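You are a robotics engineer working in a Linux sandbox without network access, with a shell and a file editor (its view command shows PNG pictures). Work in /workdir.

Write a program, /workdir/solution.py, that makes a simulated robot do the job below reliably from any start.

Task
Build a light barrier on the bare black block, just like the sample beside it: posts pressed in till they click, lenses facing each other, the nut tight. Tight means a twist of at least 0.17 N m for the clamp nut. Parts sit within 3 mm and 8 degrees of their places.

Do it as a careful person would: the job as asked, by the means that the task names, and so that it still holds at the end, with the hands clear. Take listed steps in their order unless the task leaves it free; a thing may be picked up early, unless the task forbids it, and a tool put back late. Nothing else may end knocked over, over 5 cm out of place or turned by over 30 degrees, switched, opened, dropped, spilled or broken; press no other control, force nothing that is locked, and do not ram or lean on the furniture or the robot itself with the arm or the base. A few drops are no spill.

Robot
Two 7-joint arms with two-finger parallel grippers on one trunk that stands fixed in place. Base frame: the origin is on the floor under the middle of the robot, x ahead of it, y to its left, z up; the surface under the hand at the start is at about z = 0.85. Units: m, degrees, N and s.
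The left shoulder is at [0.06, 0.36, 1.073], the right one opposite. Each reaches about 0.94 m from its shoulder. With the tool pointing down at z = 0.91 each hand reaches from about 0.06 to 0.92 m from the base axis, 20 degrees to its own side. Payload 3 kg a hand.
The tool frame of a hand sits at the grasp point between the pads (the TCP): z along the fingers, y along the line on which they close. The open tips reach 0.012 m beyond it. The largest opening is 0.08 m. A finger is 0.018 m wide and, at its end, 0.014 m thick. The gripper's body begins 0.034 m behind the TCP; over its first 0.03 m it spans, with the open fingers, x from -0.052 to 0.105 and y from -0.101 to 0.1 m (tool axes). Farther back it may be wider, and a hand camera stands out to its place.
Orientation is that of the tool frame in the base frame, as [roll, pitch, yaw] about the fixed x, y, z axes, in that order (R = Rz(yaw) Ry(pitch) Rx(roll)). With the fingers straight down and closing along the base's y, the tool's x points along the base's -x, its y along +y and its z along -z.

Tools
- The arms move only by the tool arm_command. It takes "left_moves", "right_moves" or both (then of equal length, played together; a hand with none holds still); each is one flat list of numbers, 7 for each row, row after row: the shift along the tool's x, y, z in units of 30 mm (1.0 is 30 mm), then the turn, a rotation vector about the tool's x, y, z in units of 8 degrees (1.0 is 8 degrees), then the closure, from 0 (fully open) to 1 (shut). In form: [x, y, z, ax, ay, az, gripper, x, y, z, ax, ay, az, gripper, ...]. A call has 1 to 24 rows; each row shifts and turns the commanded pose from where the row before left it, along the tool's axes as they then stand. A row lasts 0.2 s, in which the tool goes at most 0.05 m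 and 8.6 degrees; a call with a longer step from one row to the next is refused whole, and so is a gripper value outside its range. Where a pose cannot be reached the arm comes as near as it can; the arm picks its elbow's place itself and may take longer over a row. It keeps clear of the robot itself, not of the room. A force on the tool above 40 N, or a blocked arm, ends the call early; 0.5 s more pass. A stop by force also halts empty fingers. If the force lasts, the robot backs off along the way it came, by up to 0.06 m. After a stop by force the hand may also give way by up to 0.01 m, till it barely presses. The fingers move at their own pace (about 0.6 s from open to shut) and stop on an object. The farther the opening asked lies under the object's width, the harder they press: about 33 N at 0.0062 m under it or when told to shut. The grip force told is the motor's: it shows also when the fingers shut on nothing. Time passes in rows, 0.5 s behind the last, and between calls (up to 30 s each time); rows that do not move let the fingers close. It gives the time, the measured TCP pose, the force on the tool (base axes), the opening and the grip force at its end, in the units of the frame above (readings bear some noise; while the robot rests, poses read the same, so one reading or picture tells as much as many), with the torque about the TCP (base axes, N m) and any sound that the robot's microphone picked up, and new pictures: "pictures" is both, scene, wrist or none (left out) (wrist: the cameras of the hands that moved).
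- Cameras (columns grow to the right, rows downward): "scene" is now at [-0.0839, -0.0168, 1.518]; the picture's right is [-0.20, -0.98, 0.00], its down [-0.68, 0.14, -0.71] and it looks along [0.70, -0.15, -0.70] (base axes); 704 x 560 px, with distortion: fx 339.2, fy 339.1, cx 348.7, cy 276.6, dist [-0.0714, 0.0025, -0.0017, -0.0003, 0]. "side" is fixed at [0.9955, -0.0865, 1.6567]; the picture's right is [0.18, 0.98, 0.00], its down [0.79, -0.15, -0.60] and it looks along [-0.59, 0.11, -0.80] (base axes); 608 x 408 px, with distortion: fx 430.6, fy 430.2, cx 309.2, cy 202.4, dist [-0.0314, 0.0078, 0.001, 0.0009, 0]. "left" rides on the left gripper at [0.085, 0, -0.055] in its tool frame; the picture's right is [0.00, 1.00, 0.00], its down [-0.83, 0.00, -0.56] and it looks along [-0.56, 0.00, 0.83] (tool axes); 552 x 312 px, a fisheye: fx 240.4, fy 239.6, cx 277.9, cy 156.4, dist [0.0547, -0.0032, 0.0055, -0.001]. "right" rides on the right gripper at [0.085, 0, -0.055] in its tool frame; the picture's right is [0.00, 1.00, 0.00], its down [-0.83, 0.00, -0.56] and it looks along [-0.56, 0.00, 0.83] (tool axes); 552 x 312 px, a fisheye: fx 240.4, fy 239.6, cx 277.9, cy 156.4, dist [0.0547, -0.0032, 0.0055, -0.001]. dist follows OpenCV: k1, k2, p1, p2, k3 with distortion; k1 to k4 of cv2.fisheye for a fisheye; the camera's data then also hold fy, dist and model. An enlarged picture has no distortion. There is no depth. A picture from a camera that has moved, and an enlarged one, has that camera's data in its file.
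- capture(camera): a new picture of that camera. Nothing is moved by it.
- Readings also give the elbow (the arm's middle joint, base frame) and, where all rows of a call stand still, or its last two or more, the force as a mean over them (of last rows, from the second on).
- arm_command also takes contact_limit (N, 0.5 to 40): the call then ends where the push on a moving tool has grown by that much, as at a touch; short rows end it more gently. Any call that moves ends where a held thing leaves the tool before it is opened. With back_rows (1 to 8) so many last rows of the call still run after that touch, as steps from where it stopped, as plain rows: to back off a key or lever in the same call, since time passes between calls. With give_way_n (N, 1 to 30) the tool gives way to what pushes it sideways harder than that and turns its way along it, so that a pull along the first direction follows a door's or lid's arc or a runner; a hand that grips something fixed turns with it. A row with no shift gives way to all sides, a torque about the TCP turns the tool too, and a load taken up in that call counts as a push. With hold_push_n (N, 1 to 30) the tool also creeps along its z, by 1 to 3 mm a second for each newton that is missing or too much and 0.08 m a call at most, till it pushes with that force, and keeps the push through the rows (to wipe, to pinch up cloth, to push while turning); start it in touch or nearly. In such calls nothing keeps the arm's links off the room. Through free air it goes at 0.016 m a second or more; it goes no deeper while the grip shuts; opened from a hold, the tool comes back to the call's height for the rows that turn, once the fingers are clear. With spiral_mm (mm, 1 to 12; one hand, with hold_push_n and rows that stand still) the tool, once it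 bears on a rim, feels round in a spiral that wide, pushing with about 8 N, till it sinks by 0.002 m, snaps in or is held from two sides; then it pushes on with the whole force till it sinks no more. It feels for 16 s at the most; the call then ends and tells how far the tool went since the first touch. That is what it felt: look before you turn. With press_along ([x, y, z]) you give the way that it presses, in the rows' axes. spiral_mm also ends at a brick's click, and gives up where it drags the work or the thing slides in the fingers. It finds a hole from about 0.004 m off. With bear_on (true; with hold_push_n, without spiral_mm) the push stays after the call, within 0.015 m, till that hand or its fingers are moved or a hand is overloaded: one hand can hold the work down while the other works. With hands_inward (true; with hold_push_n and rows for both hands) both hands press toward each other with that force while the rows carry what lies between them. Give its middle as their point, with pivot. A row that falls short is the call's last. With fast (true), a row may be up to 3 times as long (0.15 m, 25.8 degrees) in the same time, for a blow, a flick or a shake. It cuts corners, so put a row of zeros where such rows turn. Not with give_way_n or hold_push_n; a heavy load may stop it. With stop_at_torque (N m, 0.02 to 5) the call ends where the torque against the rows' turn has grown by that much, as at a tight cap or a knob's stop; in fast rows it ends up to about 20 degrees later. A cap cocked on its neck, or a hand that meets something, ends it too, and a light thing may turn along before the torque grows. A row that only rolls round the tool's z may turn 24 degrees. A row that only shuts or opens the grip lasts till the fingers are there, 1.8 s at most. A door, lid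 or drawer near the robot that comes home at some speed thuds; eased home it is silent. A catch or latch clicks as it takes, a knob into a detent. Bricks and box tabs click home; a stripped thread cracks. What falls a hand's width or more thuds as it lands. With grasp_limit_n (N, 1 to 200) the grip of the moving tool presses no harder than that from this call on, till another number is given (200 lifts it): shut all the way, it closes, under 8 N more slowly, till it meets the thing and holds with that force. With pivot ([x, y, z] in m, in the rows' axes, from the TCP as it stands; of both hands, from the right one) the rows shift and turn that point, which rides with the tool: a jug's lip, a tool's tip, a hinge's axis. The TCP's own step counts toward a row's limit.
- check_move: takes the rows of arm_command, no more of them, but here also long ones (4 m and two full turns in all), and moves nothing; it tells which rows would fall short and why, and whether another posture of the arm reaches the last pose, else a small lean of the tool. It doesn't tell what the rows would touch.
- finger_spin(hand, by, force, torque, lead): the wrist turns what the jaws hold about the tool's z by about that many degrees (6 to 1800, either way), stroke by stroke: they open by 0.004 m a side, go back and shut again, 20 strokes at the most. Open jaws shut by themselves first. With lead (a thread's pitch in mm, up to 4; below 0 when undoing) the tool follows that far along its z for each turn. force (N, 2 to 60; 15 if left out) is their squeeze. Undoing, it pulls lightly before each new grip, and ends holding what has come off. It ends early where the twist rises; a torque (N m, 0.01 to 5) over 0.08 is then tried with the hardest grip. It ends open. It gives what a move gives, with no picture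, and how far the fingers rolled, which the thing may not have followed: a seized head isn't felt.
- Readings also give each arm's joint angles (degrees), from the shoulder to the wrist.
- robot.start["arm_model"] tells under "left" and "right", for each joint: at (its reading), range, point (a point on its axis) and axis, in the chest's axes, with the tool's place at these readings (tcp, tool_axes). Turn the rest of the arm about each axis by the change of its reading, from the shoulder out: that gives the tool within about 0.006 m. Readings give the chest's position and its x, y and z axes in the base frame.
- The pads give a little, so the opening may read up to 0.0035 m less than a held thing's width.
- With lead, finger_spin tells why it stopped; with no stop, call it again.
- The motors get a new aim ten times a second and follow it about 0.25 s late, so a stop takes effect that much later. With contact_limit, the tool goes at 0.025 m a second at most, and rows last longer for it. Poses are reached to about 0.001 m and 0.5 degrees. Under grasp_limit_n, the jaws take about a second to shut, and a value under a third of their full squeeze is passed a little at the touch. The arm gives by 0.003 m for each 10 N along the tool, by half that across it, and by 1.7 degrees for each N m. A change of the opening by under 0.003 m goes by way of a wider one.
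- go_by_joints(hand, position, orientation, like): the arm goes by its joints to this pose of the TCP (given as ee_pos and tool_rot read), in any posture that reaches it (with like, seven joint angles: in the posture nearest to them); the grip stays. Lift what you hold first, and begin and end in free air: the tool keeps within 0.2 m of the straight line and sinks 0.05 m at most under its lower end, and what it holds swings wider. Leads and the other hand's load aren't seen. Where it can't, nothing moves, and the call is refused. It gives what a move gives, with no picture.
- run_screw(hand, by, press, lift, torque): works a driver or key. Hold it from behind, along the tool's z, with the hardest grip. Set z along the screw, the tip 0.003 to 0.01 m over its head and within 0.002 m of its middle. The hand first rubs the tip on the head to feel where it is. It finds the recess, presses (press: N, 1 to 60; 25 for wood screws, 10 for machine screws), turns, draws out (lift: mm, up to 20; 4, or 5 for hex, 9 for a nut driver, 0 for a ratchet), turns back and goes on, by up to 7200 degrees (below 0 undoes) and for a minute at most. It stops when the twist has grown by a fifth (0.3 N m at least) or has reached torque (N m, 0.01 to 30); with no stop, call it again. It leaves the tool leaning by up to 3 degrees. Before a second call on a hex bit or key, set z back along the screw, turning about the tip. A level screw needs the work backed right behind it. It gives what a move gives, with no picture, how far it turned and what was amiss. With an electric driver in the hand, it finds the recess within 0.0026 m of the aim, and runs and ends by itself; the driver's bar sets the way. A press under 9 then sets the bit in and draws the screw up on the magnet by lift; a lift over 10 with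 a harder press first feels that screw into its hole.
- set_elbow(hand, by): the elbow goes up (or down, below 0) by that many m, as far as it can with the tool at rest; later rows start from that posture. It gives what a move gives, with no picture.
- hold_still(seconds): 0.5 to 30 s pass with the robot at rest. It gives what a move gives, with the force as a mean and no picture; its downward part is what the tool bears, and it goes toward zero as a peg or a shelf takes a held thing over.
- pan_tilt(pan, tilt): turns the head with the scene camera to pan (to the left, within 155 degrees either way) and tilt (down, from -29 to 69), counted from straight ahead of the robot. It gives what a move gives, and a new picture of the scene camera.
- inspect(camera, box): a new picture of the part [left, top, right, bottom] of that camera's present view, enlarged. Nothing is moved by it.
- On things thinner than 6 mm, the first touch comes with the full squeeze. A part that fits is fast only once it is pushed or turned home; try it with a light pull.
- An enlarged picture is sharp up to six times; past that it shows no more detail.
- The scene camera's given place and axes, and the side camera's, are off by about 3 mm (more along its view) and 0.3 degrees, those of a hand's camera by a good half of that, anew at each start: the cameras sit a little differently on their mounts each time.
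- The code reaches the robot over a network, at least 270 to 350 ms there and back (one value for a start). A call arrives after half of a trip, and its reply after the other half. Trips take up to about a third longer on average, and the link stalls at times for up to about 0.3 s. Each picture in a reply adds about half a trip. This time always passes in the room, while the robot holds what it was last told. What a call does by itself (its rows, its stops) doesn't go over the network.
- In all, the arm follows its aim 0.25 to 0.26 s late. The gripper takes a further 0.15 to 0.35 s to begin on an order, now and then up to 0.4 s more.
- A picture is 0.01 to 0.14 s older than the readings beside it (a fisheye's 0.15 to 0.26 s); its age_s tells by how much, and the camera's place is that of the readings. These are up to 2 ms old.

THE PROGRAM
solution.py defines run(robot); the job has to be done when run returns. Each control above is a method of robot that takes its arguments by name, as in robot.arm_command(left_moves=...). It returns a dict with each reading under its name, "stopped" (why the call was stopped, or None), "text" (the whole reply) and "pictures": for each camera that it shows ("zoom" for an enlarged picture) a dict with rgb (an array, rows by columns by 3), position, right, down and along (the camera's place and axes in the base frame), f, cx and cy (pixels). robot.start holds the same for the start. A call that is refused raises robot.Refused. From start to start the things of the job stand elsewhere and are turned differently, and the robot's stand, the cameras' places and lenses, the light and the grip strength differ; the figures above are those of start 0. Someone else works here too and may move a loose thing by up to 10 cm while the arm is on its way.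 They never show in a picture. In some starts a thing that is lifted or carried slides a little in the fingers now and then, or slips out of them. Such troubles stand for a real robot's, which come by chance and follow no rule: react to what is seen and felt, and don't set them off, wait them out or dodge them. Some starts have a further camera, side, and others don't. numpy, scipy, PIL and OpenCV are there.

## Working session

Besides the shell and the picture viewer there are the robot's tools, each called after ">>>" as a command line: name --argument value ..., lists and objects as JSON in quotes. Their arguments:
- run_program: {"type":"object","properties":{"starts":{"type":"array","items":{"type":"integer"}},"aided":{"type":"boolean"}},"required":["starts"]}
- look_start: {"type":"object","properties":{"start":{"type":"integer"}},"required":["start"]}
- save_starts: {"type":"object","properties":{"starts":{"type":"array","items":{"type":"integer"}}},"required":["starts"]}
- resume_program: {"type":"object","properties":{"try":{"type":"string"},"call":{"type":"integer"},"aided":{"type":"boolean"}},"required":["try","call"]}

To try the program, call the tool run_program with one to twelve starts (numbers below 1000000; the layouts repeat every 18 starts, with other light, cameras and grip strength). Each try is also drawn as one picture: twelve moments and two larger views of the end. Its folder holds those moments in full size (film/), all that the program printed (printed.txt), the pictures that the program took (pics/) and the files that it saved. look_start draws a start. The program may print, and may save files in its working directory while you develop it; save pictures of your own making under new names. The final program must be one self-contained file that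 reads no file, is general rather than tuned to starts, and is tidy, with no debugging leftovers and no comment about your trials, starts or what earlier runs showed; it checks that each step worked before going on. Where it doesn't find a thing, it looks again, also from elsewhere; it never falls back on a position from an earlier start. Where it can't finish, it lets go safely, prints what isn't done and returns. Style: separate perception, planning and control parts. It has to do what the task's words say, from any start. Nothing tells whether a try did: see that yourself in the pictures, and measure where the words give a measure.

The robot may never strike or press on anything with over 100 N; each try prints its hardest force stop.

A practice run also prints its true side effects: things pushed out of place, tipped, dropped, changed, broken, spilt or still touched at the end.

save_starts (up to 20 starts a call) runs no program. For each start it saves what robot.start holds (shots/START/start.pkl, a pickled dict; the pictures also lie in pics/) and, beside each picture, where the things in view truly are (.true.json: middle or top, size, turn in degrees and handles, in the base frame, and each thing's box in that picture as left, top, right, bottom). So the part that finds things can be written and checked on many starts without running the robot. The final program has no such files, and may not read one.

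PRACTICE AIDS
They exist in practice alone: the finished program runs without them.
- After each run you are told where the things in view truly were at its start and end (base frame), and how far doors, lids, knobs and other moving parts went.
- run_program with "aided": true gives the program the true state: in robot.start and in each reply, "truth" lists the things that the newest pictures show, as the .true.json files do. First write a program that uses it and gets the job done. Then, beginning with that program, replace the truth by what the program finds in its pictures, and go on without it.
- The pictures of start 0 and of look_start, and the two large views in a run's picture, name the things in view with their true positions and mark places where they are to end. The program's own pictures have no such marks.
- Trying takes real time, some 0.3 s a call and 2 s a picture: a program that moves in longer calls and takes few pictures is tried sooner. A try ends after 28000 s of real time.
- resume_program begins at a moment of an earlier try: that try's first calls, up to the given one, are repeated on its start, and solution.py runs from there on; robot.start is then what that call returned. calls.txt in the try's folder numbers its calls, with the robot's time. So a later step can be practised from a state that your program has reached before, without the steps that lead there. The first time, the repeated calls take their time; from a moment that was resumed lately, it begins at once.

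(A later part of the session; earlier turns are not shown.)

```bash
cd /workdir; cat src/b_see.py
```

```text
# ======================================================================================
# Perception
# ======================================================================================

# For each colour: its hue, the spread of that hue, and the mix of red, green and blue
# that sets it off against the table, the block and the other parts.
COLOURS = {
    'red': (0, 18, (1, -1, 0)),
    'blue': (224, 16, (-0.5, -0.5, 1)),
    'green': (143, 18, (-1, 1, 0)),
    'yellow': (46, 17, (1, 0, -1)),
    'brass': (44, 17, (1, 0, -1)),
}


def table_colour(rgb):
    """The colour of the table, which is the bright, dull stuff that fills most pictures."""
    pixels = rgb[::3, ::3].reshape(-1, 3).astype(np.float32)
    pixels = pixels[(pixels.min(1) > 0.55 * pixels.max(1)) & (pixels.max(1) < 252)]
    if len(pixels) < 100:
        return np.full(3, 200.0)
    light = pixels.mean(1)
    low, high = np.percentile(light, [72, 92])
    return np.median(pixels[(light >= low) & (light <= high)], 0)


class Picture:
    """An enlarged picture, scaled so that the table is white, with its camera's pose."""

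    def __init__(self, data, camera, white):
        self.rgb = data['rgb'].astype(np.float32) / np.float32(white)
        self.camera = camera
        self.focal = data['f']
        self.middle = np.array([data['cx'], data['cy']])
        self.shape = self.rgb.shape[:2]
        self.hsv = cv2.cvtColor(cv2.GaussianBlur(self.rgb, (0, 0), 0.7), cv2.COLOR_RGB2HSV)
        self._tones = {}

    @property
    def eye(self):
        return self.camera[:3, 3]

    def pixels(self, points):
        """The pixels of points that are given in the camera's frame."""
        return self.middle + self.focal * points[..., :2] / np.maximum(points[..., 2:], 5.0)

    def project(self, points):
        return self.pixels(carry(inv(self.camera), points))

    def on_level(self, pixel, height):
        """The point at this height that the pixel shows."""
        ray = self.camera[:3, :3] @ np.append((np.asarray(pixel) - self.middle) / self.focal, 1)
        return self.eye + ray * (height - self.eye[2]) / min(ray[2], -1e-3)

    def scale(self, point):
        """Pixels to the millimetre at this point."""
        return self.focal / max(carry(inv(self.camera), point)[2], 5.0)

    def shows(self, pixels, border=3):
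        return np.all((pixels > border) & (pixels < np.array(self.shape[::-1]) - 1 - border), -1)

    def tone(self, colour):
        """How strong a colour is, pixel by pixel. 'slate' is the faint blue of the holder."""
        if colour == 'slate':
            return np.clip(5 * cv2.GaussianBlur(self.tone('blue'), (0, 0), 1.0), -0.1, 0.5)
        if colour not in self._tones:
            mix = (1 / 3, 1 / 3, 1 / 3) if colour == 'light' else COLOURS[colour][2]
            self._tones[colour] = cv2.GaussianBlur(self.rgb @ np.float32(mix), (0, 0), 0.8)
        return self._tones[colour]

    def mask(self, colour):
        hue, spread, _ = COLOURS[colour]
        return ((np.abs(wrap(self.hsv[..., 0] - hue)) < spread) & (self.hsv[..., 1] > 0.24)
                & (self.tone(colour) > 0.11)).astype(np.uint8)

    def cover(self, bodies, margin=0):
        """A mask of what convex bodies, given by their corners, cover in the picture."""
        covered = np.zeros(self.shape, np.uint8)
        for corners in bodies:
            hull = cv2.convexHull(np.clip(self.project(corners), -9999, 9999).astype(np.int32))
            cv2.fillConvexPoly(covered, hull, 1)
            if margin:
                cv2.polylines(covered, [hull], True, 1, int(2 * margin) + 1)
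        return covered

    def mean(self, layer, points):
        """The mean of a layer over those of the points that the picture shows, or None."""
        pixels = self.project(points)
        pixels = pixels[self.shows(pixels, 1)]
        return float(sample(layer, pixels).mean()) if len(pixels) else None


class Camera:
    """Takes enlarged pictures, and keeps what has been learnt of the camera's errors."""

    def __init__(self, robot, name):
        self.robot, self.name = robot, name
        self.full_view = robot.start['pictures'][name]
        self.whites = []
        self.shift = np.zeros(3)        # from its given place to its true one
        self.correction = np.eye(4)     # of its given pose, in its own frame

    @staticmethod
    def given_pose(data):
        pose = frame(*1000 * np.array(data['position']))
        pose[:3, :3] = Rotation.from_matrix(np.transpose([data['right'], data['down'], data['along']])).as_matrix()
        return pose

    def enlarge(self, low, high, shows_table):
        limits = self.full_view['rgb'].shape[1::-1]
        box = [int(edge) for corner in (low, high) for edge in np.clip(corner, 0, limits)]
        data = self.robot.inspect(camera=self.name, box=box)['pictures']['zoom']
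        if shows_table or not self.whites:
            self.whites.append(table_colour(data['rgb']))
        pose = frame(*self.shift) @ self.given_pose(data) @ self.correction
        return Picture(data, pose, np.median(self.whites, 0))

    def overview(self, area):
        """A picture of an area of the table from a camera that stands still."""
        view = self.full_view
        corners = carry(inv(self.given_pose(view)), grid(*area, (TABLE, TABLE + 60)))
        pixels = view['f'] * corners[:, :2] / corners[:, 2:] + [view['cx'], view['cy']]
        return self.enlarge(pixels.min(0), pixels.max(0), True)

    def close_up(self, point, radius):
        """A picture round a point, given in its own frame, from a hand's fisheye camera."""
        view = self.full_view
        size = np.array(view['rgb'].shape[1::-1])
        aside = max(norm(point[:2]), 1e-6)
        angle = np.arctan2(aside, point[2])
        middle = view['f'] * angle * (1 + 0.05 * angle ** 2) * point[:2] / aside + [view['cx'], view['cy']]
        half = np.clip(view['f'] * np.arctan(radius / norm(point)), 46, size[1] / 2)
        middle = np.clip(middle, half, size - half)
        return self.enlarge(middle - half, middle + half, radius >= 60)


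def sample(layer, pixels):
    return map_coordinates(layer, [pixels[..., 1], pixels[..., 0]], np.float32, 1, 'nearest')


def disc(diameter):
    return cv2.getStructuringElement(cv2.MORPH_ELLIPSE, (2 * max(int(diameter / 2), 1) + 1,) * 2)


# ---- Fitting outlines to edges ---------------------------------------------------------

def along_polygon(corners, spacing, shortest=0.0):
    """Points along a closed polygon, away from its corners, and its directions there."""
    points, directions = [], []
    for start, end in zip(corners, np.roll(corners, -1, 0)):
        length = norm(end - start)
        if length > shortest:
            count = max(int(length / spacing), 1)
            shares = (np.arange(count) + 1) / (count + 1)
            points.append(start + shares[:, None] * (end - start))
            directions.append(np.tile((end - start) / length, (count, 1)))
    return np.concatenate(points), np.concatenate(directions)


def silhouette(corners, spacing=1.5):
    """The outline of a convex body, as a function of its pose in the camera's frame."""
    def outline(seen):
        points = carry(seen, corners)
        flat = (1000 * points[:, :2] / points[:, 2:]).astype(np.float32)
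        hull = cv2.convexHull(flat, clockwise=True, returnPoints=False).ravel()
        return along_polygon(corners[hull], spacing, 2.5)
    return outline


def rectangle(x, y, z, length, width):
    return np.array([[x + length / 2 * i, y + width / 2 * j, z] for i, j in ((1, 1), (-1, 1), (-1, -1), (1, -1))])


def joined(outlines):
    return tuple(map(np.concatenate, zip(*outlines)))


def block_outline(_seen):
    """The outer edges of the white rims and of the steel collars."""
    shapes = [rectangle(*rim) for rim in RIMS] + [ring(*place, COLLAR_TOP, 6.35, 14) for place in (STUD, PIN)]
    return joined(along_polygon(shape, 2.5) for shape in shapes)


def plate_outline(_seen):
    """The top of the holder's plate."""
    length, width, height = HOLDER_SIZE
    return along_polygon(rectangle(0, 0, height, length - 0.6, width - 0.6), 2)


def holder_outline(seen):
    """The dark holder against the table, and the edges where its rims meet walls that show."""
    plate, around = silhouette(box_corners(HOLDER_SIZE, (0.5, 0.5, 0.5)), 2)(seen)
    rims = [rectangle(*seat[:2, 3], HOLDER_TOP, 20, 24) for seat in HOLDER_SEATS]
    points, directions = joined(along_polygon(rim, 1.5) for rim in rims)
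    sight = inv(seen)[:3, 3] - points
    shown = np.cross(sight, directions)[:, 2] > 0.12 * norm(sight, axis=1)
    return joined([(plate, -around), (points[shown], directions[shown])])


def find_edges(picture, colour, points, directions, span, hidden):
    """Searches across an outline, given in the camera's frame, for the step into `colour`.

    Returns the edges' pixels, the normals, which points are in view and which found an edge.
    """
    pixels = picture.pixels(points)
    along = picture.pixels(points + 0.1 * directions) - pixels
    inward = along[:, ::-1] * [1, -1] / np.maximum(norm(along, axis=1, keepdims=True), 1e-9)
    reach = max(span * picture.focal / np.median(points[:, 2]), 1.5)
    offsets = np.arange(-reach - 1.5, reach + 1.51, 0.5)
    profile = sample(picture.tone(colour), pixels[:, None] + offsets[:, None] * inward[:, None])
    steps = profile[:, 4:] - profile[:, :-4]
    strongest = steps.max(1, keepdims=True)
    peaks = (steps[:, 1:-1] >= np.maximum(steps[:, :-2], steps[:, 2:])) & (steps[:, 1:-1] > 0.6 * strongest)
    best = np.where(peaks, np.abs(offsets[3:-3]), np.inf).argmin(1) + 1
    before, peak, after = (steps[np.arange(len(best)), best + i] for i in (-1, 0, 1))
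    shift = offsets[2:-2][best] + 0.25 * (before - after) / np.minimum(before - 2 * peak + after, -1e-6)
    in_view = picture.shows(pixels)
    if hidden is not None:
        in_view &= sample(hidden, pixels) < 0.1
    found = in_view & peaks.any(1) & (peak > 0.035)
    return pixels + np.where(found, shift, 0)[:, None] * inward, inward, in_view, found


@dataclass
class Fit:
    values: np.ndarray
    matched: int            # outline points that lie on an edge
    share: float            # their share of those in view
    pose: np.ndarray = None


def fit_outline(pictures, colour, outline, seen_as, leeway, spans, hidden=None):
    """Finds the values for which `outline`, at the poses seen_as(values, picture), meets the edges.

    `leeway` is how far each value is expected to lie from zero; `spans` are the distances over
    which edges are sought, round by round; `hidden` masks what else stands before the outline.
    """
    leeway = np.array(leeway, float)
    values = np.zeros(len(leeway))
    for span in spans:
        matches, in_view = [], 0
        for picture, mask in zip(pictures, hidden or itertools.repeat(None)):
            seen = seen_as(values, picture)
            points, directions = outline(seen)
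            edges, normals, visible, found = find_edges(
                picture, colour, carry(seen, points), directions @ seen[:3, :3].T, span, mask)
            matches.append((picture, points[found], edges[found], normals[found]))
            in_view += visible.sum()

        def misses(trial):
            gaps = []
            for picture, points, edges, normals in matches:
                placed = carry(seen_as(trial, picture), points)
                gaps.append(((picture.pixels(placed) - edges) * normals).sum(1) * placed[:, 2] / picture.focal)
            return np.concatenate(gaps)

        gaps = misses(values)
        slopes = np.stack([(misses(values + 0.01 * step) - gaps) / 0.01 for step in np.diag(leeway)], 1)
        change = np.zeros(len(leeway))
        for softness in np.array([3, 2, 1.5, 1, 1, 1]) * max(0.12 * span, 0.12):
            weighted = slopes.T / (1 + ((gaps + slopes @ change) / softness) ** 2) / 0.5 ** 2
            change = -np.linalg.solve(weighted @ slopes + np.eye(len(leeway)), weighted @ gaps + values / leeway)
        values = values + change * leeway
    tolerance = max(0.4, 0.8 / pictures[0].focal * seen_as(values, pictures[0])[2, 3])
    matched = int((np.abs(misses(values)) < tolerance).sum())
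    return Fit(values, matched, matched / max(in_view, 1))


def fit_standing(pictures, colour, outline, guess, spans, hidden=None, free_height=False):
    """Fits the place and the turn, and on request the height, of a thing that stands as in `guess`."""
    def pose(values):
        shift = frame(*(guess[:3, 3] + [values[0], values[1], values[3] if free_height else 0]), yaw=values[2])
        return shift @ frame(*-guess[:3, 3]) @ guess

    fit = fit_outline(pictures, colour, outline, lambda values, picture: inv(picture.camera) @ pose(values),
                      (4, 4, 6, 4) if free_height else (4, 4, 6), spans, hidden)
    fit.pose = pose(fit.values)
    return fit


def fit_block(pictures, guess, spans=(4, 2.5, 1.2, 0.7), hidden=None):
    return fit_standing(pictures, 'light', block_outline, guess, spans, hidden)


def fit_holder(pictures, guess, hidden=None):
    rough = fit_standing(pictures, 'slate', plate_outline, guess, (6, 4, 2.5, 1.5), hidden)
    return fit_standing(pictures, 'light', holder_outline, rough.pose, (1.2, 0.7), hidden)


def fit_part(pictures, part, guess, spans=(2.5, 1.2, 0.7), hidden=None, free_height=False):
    return fit_standing(pictures, part.colour, silhouette(part.corners), guess, spans, hidden, free_height)


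def fit_held(picture, part, tool, guess, spans=(5, 3, 1.5, 0.7)):
    """Fits the pose of a part in the tool's frame. Between the pads it can only slide and swing."""
    def pose(values):
        return frame(*values[:3], *values[3:]) @ guess

    fit = fit_outline([picture], part.colour, silhouette(part.corners),
                      lambda values, picture: inv(picture.camera) @ tool @ pose(values),
                      (2, 0.4, 2, 0.5, 4, 0.5), spans)
    fit.pose = pose(fit.values)
    return fit


def fit_camera_mount(pictures, block, hidden=None):
    """From views of the block at several turns of the hand, how its camera really sits.

    The fit's pose is the correction, in the camera's frame.
    """
    def correction(values):
        return frame(*values[:3], *values[3:6])

    def seen_as(values, picture):
        return inv(picture.camera @ correction(values)) @ block @ frame(*values[6:8], yaw=values[8])

    fit = fit_outline(pictures, 'light', block_outline, seen_as,
                      (1, 1, 1, 0.1, 0.1, 0.1, 5, 5, 3), (5, 3.5, 2, 1, 0.7), hidden)
    fit.pose = correction(fit.values)
    return fit


# ---- Searching the table for the block, the sample and the holder -----------------------

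def search_pattern(picture, groups, area, avoid=()):
    """The pose on the table, within `area`, at which the picture fits a pattern best, and its score.

    Each group is (layer, points): the layer should be 1 at these points of the thing. The score
    is the geometric mean over the groups. Poses that stand near those in `avoid` are left out.
    """
    step, border = 3.0, 30
    xs, ys = (np.arange(low - border * step, high + border * step, step) for low, high in area)
    plane = np.stack([*np.meshgrid(xs, ys, indexing='ij'), np.zeros((len(xs), len(ys)))], -1)
    flattened = []
    for layer, points in groups:
        pixels = picture.project(plane + [0, 0, TABLE + points[:, 2].mean()])
        flattened.append(sample(layer, pixels) * picture.shows(pixels, 0))
    inner = plane[border:-border, border:-border]
    allowed = np.ones(inner.shape[:2], np.float32)
    for other in avoid:
        allowed *= norm(inner[..., :2] - other[:2, 3], axis=-1) > 55
    best = (-1.0, None)
    for yaw in range(0, 360, 5):
        score = allowed.copy()
        for flat, (_, points) in zip(flattened, groups):
            cells = np.round(carry(frame(yaw=yaw), points)[:, :2] / step).astype(int) + border
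            score *= sum(flat[i:i + len(inner), j:j + inner.shape[1]] for i, j in cells) / len(cells) + 0.02
        cell = np.unravel_index(score.argmax(), score.shape)
        if score[cell] > best[0]:
            best = (score[cell], frame(*inner[cell][:2], TABLE, yaw))
    return best[1], best[0] ** (1 / len(groups))


def area_scale(picture, area):
    return picture.scale([*np.mean(area, 1), TABLE])


def top_points(part, seat):
    length, width, height = part.size
    return carry(seat, grid(np.linspace(-0.3, 0.3, 4) * length, (-0.25 * width, 0.25 * width), [height]))


def search_block(picture, area, mounted=(), avoid=()):
    """Looks for a black block with white rims that bears the `mounted` (part, seat) pairs."""
    scale = area_scale(picture, area)
    light = picture.tone('light')
    ground = cv2.morphologyEx(light, cv2.MORPH_OPEN, disc(6 * scale))
    ridges = cv2.dilate(np.clip((light - ground) / 0.25, 0, 1), disc(3 * scale))
    black = np.clip((0.62 - cv2.blur(light, disc(3 * scale).shape)) / 0.15, 0, 1)
    bare = np.concatenate([grid(np.linspace(-59, 59, 9), [0, 37], [28]), grid([-59, 59], [-34, -18, 18], [28]),
                           grid([] if mounted else [-20, 0, 20], [20], [28]).reshape(-1, 3),
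                           grid([] if mounted else [-30, -10], [-18], [28]).reshape(-1, 3)])
    groups = [(black, bare)] * 2
    for x, y, z, length, width in RIMS[1:] if mounted else RIMS:
        groups.append((ridges, along_polygon(rectangle(x, y, z, length - 2, width - 2), 5.5)[0]))
    for part, seat in mounted:
        if part is not POST:
            colour = picture.mask('red') | picture.mask('blue') if part in HEADS else picture.mask(part.colour)
            groups.append((cv2.dilate(colour, disc(3 * scale)), top_points(part, seat)))
    return search_pattern(picture, groups, area, avoid)


def search_sample(picture, area):
    return search_block(picture, area, CLAMP + tuple(zip(HEADS, HEAD_SEATS)))


def read_heads(picture, sample_pose):
    """Which head the sample bears on each post, or None if that does not show."""
    heads = []
    for seat in HEAD_SEATS:
        shares = {head: picture.mean(picture.mask(head.colour), top_points(head, sample_pose @ seat)) or 0
                  for head in HEADS}
        heads += [head for head, share in shares.items() if share > 0.4]
    return heads if len(heads) == len(set(heads)) == 2 else None


def read_sample(picture, rough):
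    """The sample's exact pose and its (part, seat) pairs in the order of building, or None."""
    heads = read_heads(picture, rough)
    if heads is None:
        return None
    fits = [fit_part([picture], head, rough @ seat, (5, 2.5, 1.2, 0.7)) for head, seat in zip(heads, HEAD_SEATS)]
    first, second = (fit.pose[:2, 3] for fit in fits)
    pose = frame(*(first + second) / 2, TABLE, np.degrees(np.arctan2(*(second - first)[::-1]))) @ frame(y=-SOCKETS[0][1])
    amplifier = face_forward(picture, AMPLIFIER, pose @ AMPLIFIER_SEAT)
    if amplifier is None or min(fit.share for fit in fits) < 0.4 or abs(norm(second - first) - 80) > 3:
        return None
    return pose, [(AMPLIFIER, inv(pose) @ amplifier), *CLAMP[1:], *zip((POST, POST), POST_SEATS), *zip(heads, HEAD_SEATS)]


def search_holder(picture, area, avoid=()):
    """Looks for a slate-grey plate of the holder's size."""
    tint = cv2.blur(picture.tone('blue'), disc(3 * area_scale(picture, area)).shape)
    slate = np.clip((tint - 0.01) / 0.05, 0, 1) * (picture.hsv[..., 1] < 0.27) * (picture.tone('light') < 0.95)
    other = 1 - np.clip((tint - 0.01) / 0.05, 0, 1)
    groups = [(slate, grid([-41, -3, 3, 41], [-9, 0, 9], [8]))]
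    for side in (-1, 1):
        groups += [(slate, grid(np.linspace(-42, 42, 9), [19 * side], [8])),
                   (other, grid(np.linspace(-40, 40, 9), [27 * side], [8])),
                   (other, grid([50 * side], np.linspace(-18, 18, 5), [8]))]
    return search_pattern(picture, groups, area, avoid)


def find_bare_table(picture, things, movable):
    """Points among the `things` with plain table round them, once the `movable` bodies are gone."""
    hull = cv2.convexHull(np.float32([pose[:2, 3] for pose in things]))
    spots = grid(*(np.arange(*span, 12) for span in WORK_AREA), [TABLE])
    spots = spots[[cv2.pointPolygonTest(hull, tuple(spot[:2]), True) > -30 for spot in spots]]
    scale = area_scale(picture, WORK_AREA)
    light = cv2.morphologyEx(picture.tone('light'), cv2.MORPH_CLOSE, disc(9 * scale))
    plain = (light > 0.55) & (picture.mask('yellow') == 0) | (picture.cover(movable, 12 * scale) > 0)
    surroundings = np.concatenate([ring(0, 0, 0, radius) for radius in (8, 17, 26, 35)])
    return spots[sample(plain.astype(np.float32), picture.project(spots[:, None] + surroundings)).mean(1) > 0.97]


# ---- Finding the coloured parts -----------------------------------------------------------

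COMPASS = ring(0, 0, 0, 1, 24)[:, :2]


def match_blob(picture, corners, period, blob, level):
    """The pose in which a convex body at height `level` has the blob's outline, and the misfit."""
    extents = (blob @ COMPASS.T).max(0) + 0.3
    middle = (corners.min(0) + corners.max(0)) / 2
    place = picture.on_level(2 * COMPASS.T @ extents / len(COMPASS), level + middle[2]) - [0, 0, middle[2]]
    best = (np.inf, None)
    for yaw in np.arange(0, period, 3.0):
        pose = frame(*place, yaw)
        gaps = extents - (picture.project(carry(pose, corners)) @ COMPASS.T).max(0)
        shift = 2 * COMPASS.T @ gaps / len(COMPASS)
        misfit = np.sqrt(np.mean((gaps - COMPASS @ shift) ** 2))
        if misfit < best[0]:
            centre = picture.on_level(picture.project(place + [0, 0, middle[2]]) + shift, level + middle[2])
            best = (misfit, frame(*centre[:2], level, yaw))
    return best[1], best[0] / picture.scale(place)


def find_part(picture, part, area, taken=()):
    """The pose of a part that stands on the table in `area`, but for its outline's symmetry, or None.

    Colour that belongs to the convex bodies in `taken` is passed over.
    """
    scale = area_scale(picture, area)
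    mask = cv2.morphologyEx(picture.mask(part.colour), cv2.MORPH_CLOSE, disc(1.5 * scale))
    if part in (AMPLIFIER, NUT):    # the cables are yellow too, but thin
        mask = cv2.morphologyEx(mask, cv2.MORPH_OPEN, disc(7 * scale))
    covered = picture.cover(taken, 3 * scale)
    best = (0.09 * max(part.size[:2]) ** 0.5 + 0.7 + 0.5 / scale, None)
    for contour in cv2.findContours(mask, cv2.RETR_EXTERNAL, cv2.CHAIN_APPROX_NONE)[0]:
        blob = contour[:, 0]
        if len(blob) < 30 * scale or not picture.shows(blob, 0).all() or sample(covered, blob).mean() > 0.6:
            continue
        if part is NUT and np.percentile(sample(picture.hsv[..., 0], blob), 25) > 48:
            continue
        pose, misfit = match_blob(picture, part.corners, part.period, blob, TABLE)
        if misfit < best[0] and all(low <= at <= high for at, (low, high) in zip(pose[:2, 3], area)):
            best = (misfit, pose)
    return best[1]


def measure_part(picture, part, guess, reach, taken=()):
    """The exact pose of a part that stands within `reach` of the guess, or None."""
    rough = find_part(picture, part, around(guess, reach), taken)
    if rough is None:
        return None
    fit = fit_part([picture], part, rough)
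    if part is NUT:
        return frame(*fit.pose[:3, 3], yaw_of(guess)) if fit.share > 0.35 else None
    return part.nearest_turn(fit.pose, guess) if fit.share > 0.45 else None


def spot_contrast(picture, layer, pose, spot, radius):
    """How far the layer at a round spot on a part's top lies above its surroundings."""
    inside = picture.mean(layer, carry(pose, ring(*spot, 0.4 * radius, 8)))
    around = picture.mean(layer, carry(pose, ring(*spot, radius + 1.8, 16)))
    return 0.0 if inside is None or around is None else inside - around


def face_forward(picture, part, pose):
    """Of the two ways round that the outline allows, the one that the marks on top show, or None."""
    ways = (pose, pose @ frame(yaw=180))
    if part is AMPLIFIER:
        marks = [spot_contrast(picture, picture.tone('red'), way, AMPLIFIER_LAMP, 1.7) for way in ways]
    else:
        marks = [-spot_contrast(picture, picture.tone('light'), way, STRAP_HOLES[0], 4) for way in ways]
    return ways[int(np.argmax(marks))] if abs(marks[0] - marks[1]) > 0.06 else None


def lens_evidence(picture, part, pose, hidden=None):
    """For each side of a head, a quarter turn apart: 1 if it shows the lens, -1 if it is bare, else 0."""
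    colour = picture.mask(part.colour)
    evidence = np.zeros(4)
    for quarter in range(4):
        side = pose @ frame(yaw=90 * quarter)
        sight = carry(inv(side), picture.eye) - LENS_ROOT
        patch = carry(side, LENS_ROOT + grid([0], (-2, 0, 2), (-2, 0, 2)))
        if sight[0] / norm(sight) < 0.25 or (hidden is not None and picture.mean(hidden, patch)):
            continue
        share = picture.mean(colour, patch)
        if share is not None:
            evidence[quarter] = int(share < 0.25) - int(share > 0.85)
    return evidence
```

```bash
cd /workdir; cat src/c_plan.py
```

```text
# ======================================================================================
# Planning
# ======================================================================================

SHOULDERS = {'left': np.array([60, 360, 1073.0]), 'right': np.array([60, -360, 1073.0])}
MIRROR = {'left': 1, 'right': -1}
FINGERS_DOWN = frame(pitch=180)
CAMERA_MOUNT = frame(85, 0, -55, yaw=90, roll=-34.235)
WIND_LIMIT = 147            # how far the last joint may turn from the middle of its range
STRETCH_LIMIT = 710         # how far the wrist may be from the shoulder
OPEN = 80.0
FINGER_ROOM = 12            # how much wider than a part the fingers open


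def tool_pose(x, y, z, heading, lean=0.0):
    """Fingers down and leaning towards `heading`, which is also the way the hand's camera looks."""
    return frame(x, y, z, heading, -lean) @ FINGERS_DOWN


def parking_pose(side):
    return tool_pose(360, 430 * MIRROR[side], TABLE + 300, 0)


def quarters(area):
    """Four overlapping pieces of an area."""
    halves = [((low, low + 0.6 * (high - low)), (high - 0.6 * (high - low), high)) for low, high in area]
    return list(itertools.product(*halves))


def heading_of(tool):
    return np.degrees(np.arctan2(-tool[0, 1], tool[1, 1]))


def bearing(side, point):
    return np.degrees(np.arctan2(*(point[:2] - SHOULDERS[side][:2])[::-1]))


def wind_of(side, tool):
    """About how far the last joint stands from the middle of its range."""
    return wrap(MIRROR[side] * (heading_of(tool) - bearing(side, tool[:3, 3])) + 45)


def heading_at(side, point, wind):
    return bearing(side, point) + MIRROR[side] * (wind - 45)


def wrist_of(side, tool):
    """How far the wrist is from the shoulder, and how far the last joint is from the middle of its range."""
    axis = tool[:3, 2]
    reach = tool[:3, 3] - 207 * axis - SHOULDERS[side]
    outward = reach - (reach @ axis) * axis
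    outward /= norm(outward)
    roll = np.degrees(np.arctan2(-outward @ tool[:3, 1], -outward @ tool[:3, 0]))
    return norm(reach - 88 * outward), max(abs(wrap(MIRROR[side] * roll + 45)), abs(wind_of(side, tool)))


def strain(side, tool):
    """How awkward a pose is for an arm: 0 where it is easy, infinite where it is out of reach."""
    stretch, wind = wrist_of(side, tool)
    if not 235 < stretch < STRETCH_LIMIT or wind > WIND_LIMIT:
        return np.inf
    return max(stretch - 680, 270 - stretch, 0) / 25 + max(wind - 125, 0) / 20


def hand_boxes(opening):
    """The room that a hand takes up, as (low, high) corners in the tool's frame: fingers, then body."""
    pad = opening / 2
    fingers = [((-9, pad, -10), (9, pad + 14, 12)), ((-11, pad, -34), (11, pad + 26, -10))]
    fingers += [((x0, -y1, z0), (x1, -y0, z1)) for (x0, y0, z0), (x1, y1, z1) in fingers]
    body = [((-22, -103, -60), (22, 103, -36)), ((-30, -103, -105), (30, 103, -60)), ((-53, -21, -105), (0, 21, -38)),
            ((65, -16, -80), (106, 16, -34)), ((0, -7, -105), (80, 7, -60)), ((-65, -65, -200), (65, 65, -105))]
    return np.array(fingers + body, float)


def corners_of(box):
    return grid(*zip(*box))


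def surface(box, spacing=5.0):
    """Points on the sides and the top of a box."""
    axes = [np.linspace(low, high, int((high - low) / spacing) + 2) for low, high in zip(*box)]
    points = np.stack(np.meshgrid(*axes), -1).reshape(-1, 3)
    return points[(np.isclose(points, box[0] - [0, 0, 1]) | np.isclose(points, box[1])).any(1)]


def column(x, y, top, length, width):
    return np.array([(x - length / 2, y - width / 2, 0), (x + length / 2, y + width / 2, top)])


def gaps(points, pose, boxes):
    """The least distance, up to 30, from the points to each of the boxes given in the frame `pose`."""
    points = points[points[:, 2] > TABLE + headroom(pose, boxes) - 30]
    local = (points - pose[:3, 3]) @ pose[:3, :3]
    local = local[((local > boxes[:, 0].min(0) - 30) & (local < boxes[:, 1].max(0) + 30)).all(1)][:, None]
    outside = np.maximum(np.maximum(boxes[:, 0] - local, local - boxes[:, 1]), 0)
    return np.sqrt(np.einsum('pbk,pbk->pb', outside, outside).min(0, initial=900.0))


def headroom(pose, boxes):
    """How high above the table the lowest corner of these boxes is."""
    return pose[2, 3] + np.minimum(boxes[:, 0] * pose[2, :3], boxes[:, 1] * pose[2, :3]).sum(1).min() - TABLE


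BLOCK_POINTS = np.concatenate([surface(column(0, 0, BLOCK_SIZE[2], *BLOCK_SIZE[:2]), 7),
                               surface(column(*STUD, STUD_TOP, 6, 6)), surface(column(*PIN, PIN_TOP, 6, 6))]
                              + [surface(column(*rim)) for rim in RIMS])
HOLDER_POINTS = np.concatenate([surface(column(0, 0, HOLDER_SIZE[2], *HOLDER_SIZE[:2]))]
                               + [surface(column(*seat[:2, 3], HOLDER_TOP, 20, 24)) for seat in HOLDER_SEATS])
PART_POINTS = {part: surface(part.box) for part in LOOSE_PARTS + (POST,)}


@dataclass
class World:
    """What is known of the things on the table."""
    block: np.ndarray = None
    sample: np.ndarray = None
    holder: np.ndarray = None
    design: list = field(default_factory=lambda: [*CLAMP, *zip(HEADS, HEAD_SEATS)])    # as the sample shows it
    mounted: list = field(default_factory=list)     # those of them that are on the block
    loose: dict = field(default_factory=dict)       # part: its pose on the table
    stocked: list = field(default_factory=lambda: list(HOLDER_SEATS))
    bare_table: np.ndarray = None                   # points with nothing but table round them

    def placed(self):
        """Every part that is not in a hand, with its pose."""
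        parts = list(self.loose.items())
        for base, seats in ((self.block, self.mounted), (self.sample, self.design),
                            (self.holder, [(POST, seat) for seat in self.stocked])):
            parts += [(part, base @ seat) for part, seat in seats if base is not None]
        return parts

    def obstacles(self, but=None):
        """Points on everything, but for the part that stands at the pose `but`."""
        bases = ((self.block, BLOCK_POINTS), (self.sample, BLOCK_POINTS), (self.holder, HOLDER_POINTS))
        points = [carry(pose, shape) for pose, shape in bases if pose is not None]
        points += [carry(pose, PART_POINTS[part]) for part, pose in self.placed()
                   if but is None or apart(pose, but) > 3]
        return np.concatenate(points + [np.zeros((1, 3))])

    def bodies(self, but=None):
        """The corners of everything that may hide something, but for the part at the pose `but`."""
        return [carry(pose, part.corners) for part, pose in self.placed()
                if part is not POST and (but is None or apart(pose, but) > 3)]

    def built_in(self):
        """The corners of the parts on the sample and on the block."""
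        return [carry(pose, part.corners) for part, pose in self.placed()
                if part is not POST and pose[2, 3] > TABLE + 10]

    def take(self, part, pose):
        """Notes that the part at this pose is now in a hand."""
        if part is POST:
            self.stocked = [seat for seat in self.stocked if apart(self.holder @ seat, pose) > 10]
        else:
            del self.loose[part]

    def shift_rough_places(self, shift):
        """Corrects what has only been seen from afar."""
        self.sample, self.holder = frame(*shift) @ self.sample, frame(*shift) @ self.holder
        self.loose = {part: frame(*shift) @ pose for part, pose in self.loose.items()}
        self.bare_table = self.bare_table + shift


def between(side, start, end, step=40.0, turn=8.0):
    """Poses on the straight way from `start` to `end`, turning the way that the wrist allows."""
    winds = wind_of(side, start), wind_of(side, end)
    leans = [Rotation.from_matrix((frame(yaw=-heading_of(pose)) @ pose)[:3, :3]) for pose in (start, end)]
    change = (leans[1] * leans[0].inv()).as_rotvec()
    swing = MIRROR[side] * (winds[1] - winds[0]) + bearing(side, end[:3, 3]) - bearing(side, start[:3, 3])
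    count = int(max(apart(start, end) / step, np.hypot(swing, np.degrees(norm(change))) / turn)) + 1
    poses = []
    for share in np.arange(1, count + 1) / count:
        pose = frame(*(start[:3, 3] + share * (end[:3, 3] - start[:3, 3])), heading_of(start) + share * swing)
        pose[:3, :3] = pose[:3, :3] @ (Rotation.from_rotvec(share * change) * leans[0]).as_matrix()
        poses.append(pose)
    return poses


def along(side, corners, step, turn):
    """Poses on the way through the corners. Each corner comes twice, so that the arm does not cut it."""
    poses = [corners[0]]
    for corner in corners[1:]:
        if apart(poses[-1], corner) > 0.5 or twist(poses[-1], corner) > 0.5:
            poses += between(side, poses[-1], corner, step, turn) + [corner]
    return poses


def plan_route(side, start, goal, obstacles, opening, load=None):
    """Waypoints up, across and down, as low as is clear of things and of the cables on the table.

    `load` is the part in the hand and its pose in the tool's frame.
    """
    boxes = hand_boxes(opening)

    def clear(tool):
        shapes = [(tool, boxes)] + ([(tool @ load[1], load[0].box[None])] if load else [])
        return all(headroom(*shape) > 20 and gaps(obstacles, *shape).min() > 11 for shape in shapes)

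    def overstretch(corners):
        return max(wrist_of(side, pose)[0] for pose in along(side, corners, 20, 8)) - STRETCH_LIMIT - 3

    inward = SHOULDERS[side][:2] - (start[:2, 3] + goal[:2, 3]) / 2
    for height in np.arange(min(start[2, 3], goal[2, 3]), TABLE + 260, 8):
        first, last = (raised(pose, max(height - pose[2, 3], 0)) for pose in (start, goal))
        if clear(first) and clear(last):
            bends = [frame(*bend * inward / norm(inward)) for bend in (0, 30, 60, 100, 150)]
            ways = [[first, bend @ first, bend @ last, last] for bend in bends]
            corners = next((way for way in ways if overstretch(way) < 0), ways[-1])
            if all(map(clear, along(side, corners, 12, 7))):
                return [start, *corners, goal]
    return [start, goal]


def plan_look(side, point, heading, height, obstacles):
    """A pose, turned as nearly to `heading` as may be, from which a hand sees the point, or None."""
    boxes = hand_boxes(OPEN)
    toward = SHOULDERS[side][:2] - point[:2]
    others = obstacles[norm(obstacles - point, axis=1) > 30] - point
    options = itertools.product(range(-180, 180, 15), (0, 25, 50, 75, 100, 130, -30, -60))
    for turn, back in sorted(options, key=lambda option: abs(option[0]) + abs(option[1])):
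        tool = tool_pose(*(point[:2] + back * toward / norm(toward)), point[2] + height, heading + turn)
        if strain(side, raised(tool, 40)) == np.inf or strain(side, tool) == np.inf:
            continue
        while gaps(obstacles, tool, boxes).min() < 12:
            tool = raised(tool, 8)
        camera = tool @ CAMERA_MOUNT
        right, down, along = carry(inv(camera), point)
        sight = (camera[:3, 3] - point) / norm(camera[:3, 3] - point)
        depth = others @ sight
        blocked = (depth > 0) & (norm(others - depth[:, None] * sight, axis=1) < 12)
        if abs(right) < 0.5 * along and -0.3 < down / along < 0.33 and not blocked.any():
            return tool
    return None


def plan_lens_view(hand, head, evidence):
    """The heading from which the sides of a head that are still in doubt show best."""
    doubtful = [yaw_of(head) + 90 * quarter + 180 for quarter in range(4) if evidence[quarter] >= 0]

    def merit(wind):
        heading = heading_at(hand.side, head[:3, 3], wind)
        shown = sum(abs(wrap(heading - way)) < 50 for way in doubtful)
        return min(shown, max(len(doubtful) - 1, 1)) - abs(wind - wind_of(hand.side, hand.aim)) / 400

    return heading_at(hand.side, head[:3, 3], max(range(-130, 131, 5), key=merit))


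@dataclass
class Grasp:
    in_part: np.ndarray     # the tool's pose in the part's frame
    width: float
    cost: float
    square: bool            # the pads lie flat on the part, so that it can be placed exactly


# For each part: how high above its underside the fingertips may stay, how far off its middle they
# may hold it, and the cost of closing them along its x instead of its y.
HOLDS = {
    AMPLIFIER: ((8, 11), (0, -8, 8, -15, 15), 4),
    STRAP: ((1.5, 4), (0, -10, 10, -20, 20), 6),
    NUT: ((3, 8), (0,), 0),
    SENDER: ((4, 10), (0,), 7),
    RECEIVER: ((4, 10), (0,), 7),
    POST: ((32, 40), (0,), 1),
}
LEANS = (0, 8, -8, 15, -15, 22, -22, 29, -29, 35, -35, 43, -43)


def grasps_of(part):
    """The ways to hold a part, the plainest first. Skew ones only serve to fetch it out of a corner."""
    levels, shifts, crosswise_cost = HOLDS[part]
    length, width, _ = part.size
    low, high = part.box[:, 0]
    ways = [(turn, shift, width, abs(shift) / 8, True)
            for turn in (range(0, 360, 15) if part is NUT else (0, 180)) for shift in shifts]
    if part is not NUT:
        ways += [(turn, (low + high) / 2, high - low, crosswise_cost, part in (POST, STRAP)) for turn in (90, 270)]
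    if part not in (NUT, POST):
        for turn, skew in itertools.product((0, 180), (-35, -20, 20, 35)):
            cos, sin = np.cos(np.radians(skew)), abs(np.sin(np.radians(skew)))
            across = min(width * cos + length * sin, (width + 18 * sin) / cos)
            ways.append((turn + skew, 0, across, 4 + abs(skew) / 10, False))
    grasps = []
    for (turn, shift, across, cost, square), level, lean in itertools.product(ways, levels, LEANS):
        height = level + 12 * np.cos(np.radians(lean)) + 9 * abs(np.sin(np.radians(lean)))
        cost += (abs(lean) + 5 * bool(lean)) / 8 + 1.2 * (level > levels[0])
        grasps.append(Grasp(tool_pose(shift, 0, height, turn, lean), across, cost, square))
    return sorted(grasps, key=lambda grasp: grasp.cost)


GRASPS = {part: grasps_of(part) for part in HOLDS}


def awkwardness(side, tool, width, obstacles, margin):
    """How awkward it is to come down to this pose round a part; infinite if it cannot be done."""
    cost = max(strain(side, tool), strain(side, raised(tool, max(TABLE + 125 - tool[2, 3], 0))))
    boxes = hand_boxes(width + FINGER_ROOM)
    if cost == np.inf or headroom(tool, boxes[:4]) < 0.5 or headroom(tool, boxes[4:]) < 6:
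        return np.inf
    for height in (0, 15, 30, 50) if tool[2, 2] > -0.999 else (0,):
        room = gaps(obstacles, raised(tool, height), boxes)
        fingers, body = room[:4].min(), room[4:].min()
        if fingers < margin or body < 3.5:
            return np.inf
        if height == 0:
            cost += max(10 - body, 0) / 3 + max(2 * margin - fingers, 0) / 2
    return cost


@dataclass
class Transfer:
    side: str
    grasp: Grasp
    source: np.ndarray
    target: np.ndarray
    cost: float


def possible_holds(pose, grasps, obstacles, side_costs, margin):
    """Yields (side, grasp, cost) for each way to have the fingers round a part at `pose`."""
    for grasp, (side, side_cost) in itertools.product(grasps, side_costs.items()):
        cost = side_cost + grasp.cost + awkwardness(side, pose @ grasp.in_part, grasp.width, obstacles, margin)
        if cost < np.inf:
            yield side, grasp, cost


def best_transfer(source, holds, targets, obstacles):
    """The easiest way to take a part from `source` to one of `targets` with one of the holds, or None."""
    best = Transfer(None, None, source, None, np.inf)
    for side, grasp, cost in holds:
        if grasp.cost >= best.cost:
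            break
        for target in targets if cost < best.cost else ():
            place = target @ grasp.in_part
            total = (cost + awkwardness(side, place, grasp.width, obstacles, 1.2)
                     + abs(wind_of(side, place) - wind_of(side, source @ grasp.in_part)) / 400)
            if total < best.cost:
                best = Transfer(side, grasp, source, target, total)
    return best if best.side else None


def alike(part, pose):
    """The poses that put a part in the same place."""
    turns = {NUT: range(0, 360, 45), POST: (0, 180)}.get(part, (0,))
    return [pose @ frame(yaw=turn) for turn in turns]


def free_spots(world, obstacles, near):
    """Bare places on the table, some way apart, the nearest first."""
    chosen = []
    for spot in world.bare_table[np.argsort(norm(world.bare_table - near, axis=1))]:
        if all(norm(spot - other) > 30 for other in chosen) and norm(obstacles[:, :2] - spot[:2], axis=1).min() > 42:
            chosen.append(spot)
            yield spot


def plan_relay(part, source, seat, world, side_costs):
    """A transfer to a bare place from where a second one takes the part to its seat, or None.

    Its cost is that of both.
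    """
    obstacles = world.obstacles(but=source)
    square = [grasp for grasp in GRASPS[part] if grasp.square]
    picks = list(itertools.islice(possible_holds(source, GRASPS[part], obstacles, side_costs, 3), 12))
    placings = list(itertools.islice(possible_holds(seat, square, obstacles, side_costs, 1.2), 8))
    if not picks or not placings:
        return None
    least = sum(min(hold[2] for hold in holds) for holds in (picks, placings))
    relays = []
    for spot in itertools.islice(free_spots(world, obstacles, (source[:3, 3] + seat[:3, 3]) / 2), 20):
        for yaw in range(0, 360, 30):
            first = best_transfer(source, picks, [frame(*spot, yaw)], obstacles)
            second = first and best_transfer(seat, placings, [first.target], obstacles)
            if second:
                first.cost += second.cost
                relays.append(first)
        if any(relay.cost < least + 1 for relay in relays):
            break
    return min(relays, key=lambda relay: relay.cost, default=None)


def plan_step(part, sources, seat, world, side_costs):
    """The next transfer that brings a part from one of the sources towards its seat, or None."""
    square = [grasp for grasp in GRASPS[part] if grasp.square]
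    options = []
    for source in sources:
        obstacles = world.obstacles(but=source)
        picks = possible_holds(source, square, obstacles, side_costs, 3)
        options.append(best_transfer(source, picks, alike(part, seat), obstacles))
    best = min(filter(None, options), key=lambda transfer: transfer.cost, default=None)
    if part is not POST and (best is None or best.cost > 6.5):
        relay = plan_relay(part, sources[0], seat, world, side_costs)
        if relay and (best is None or relay.cost + 2 < best.cost):
            return relay
    return best
```

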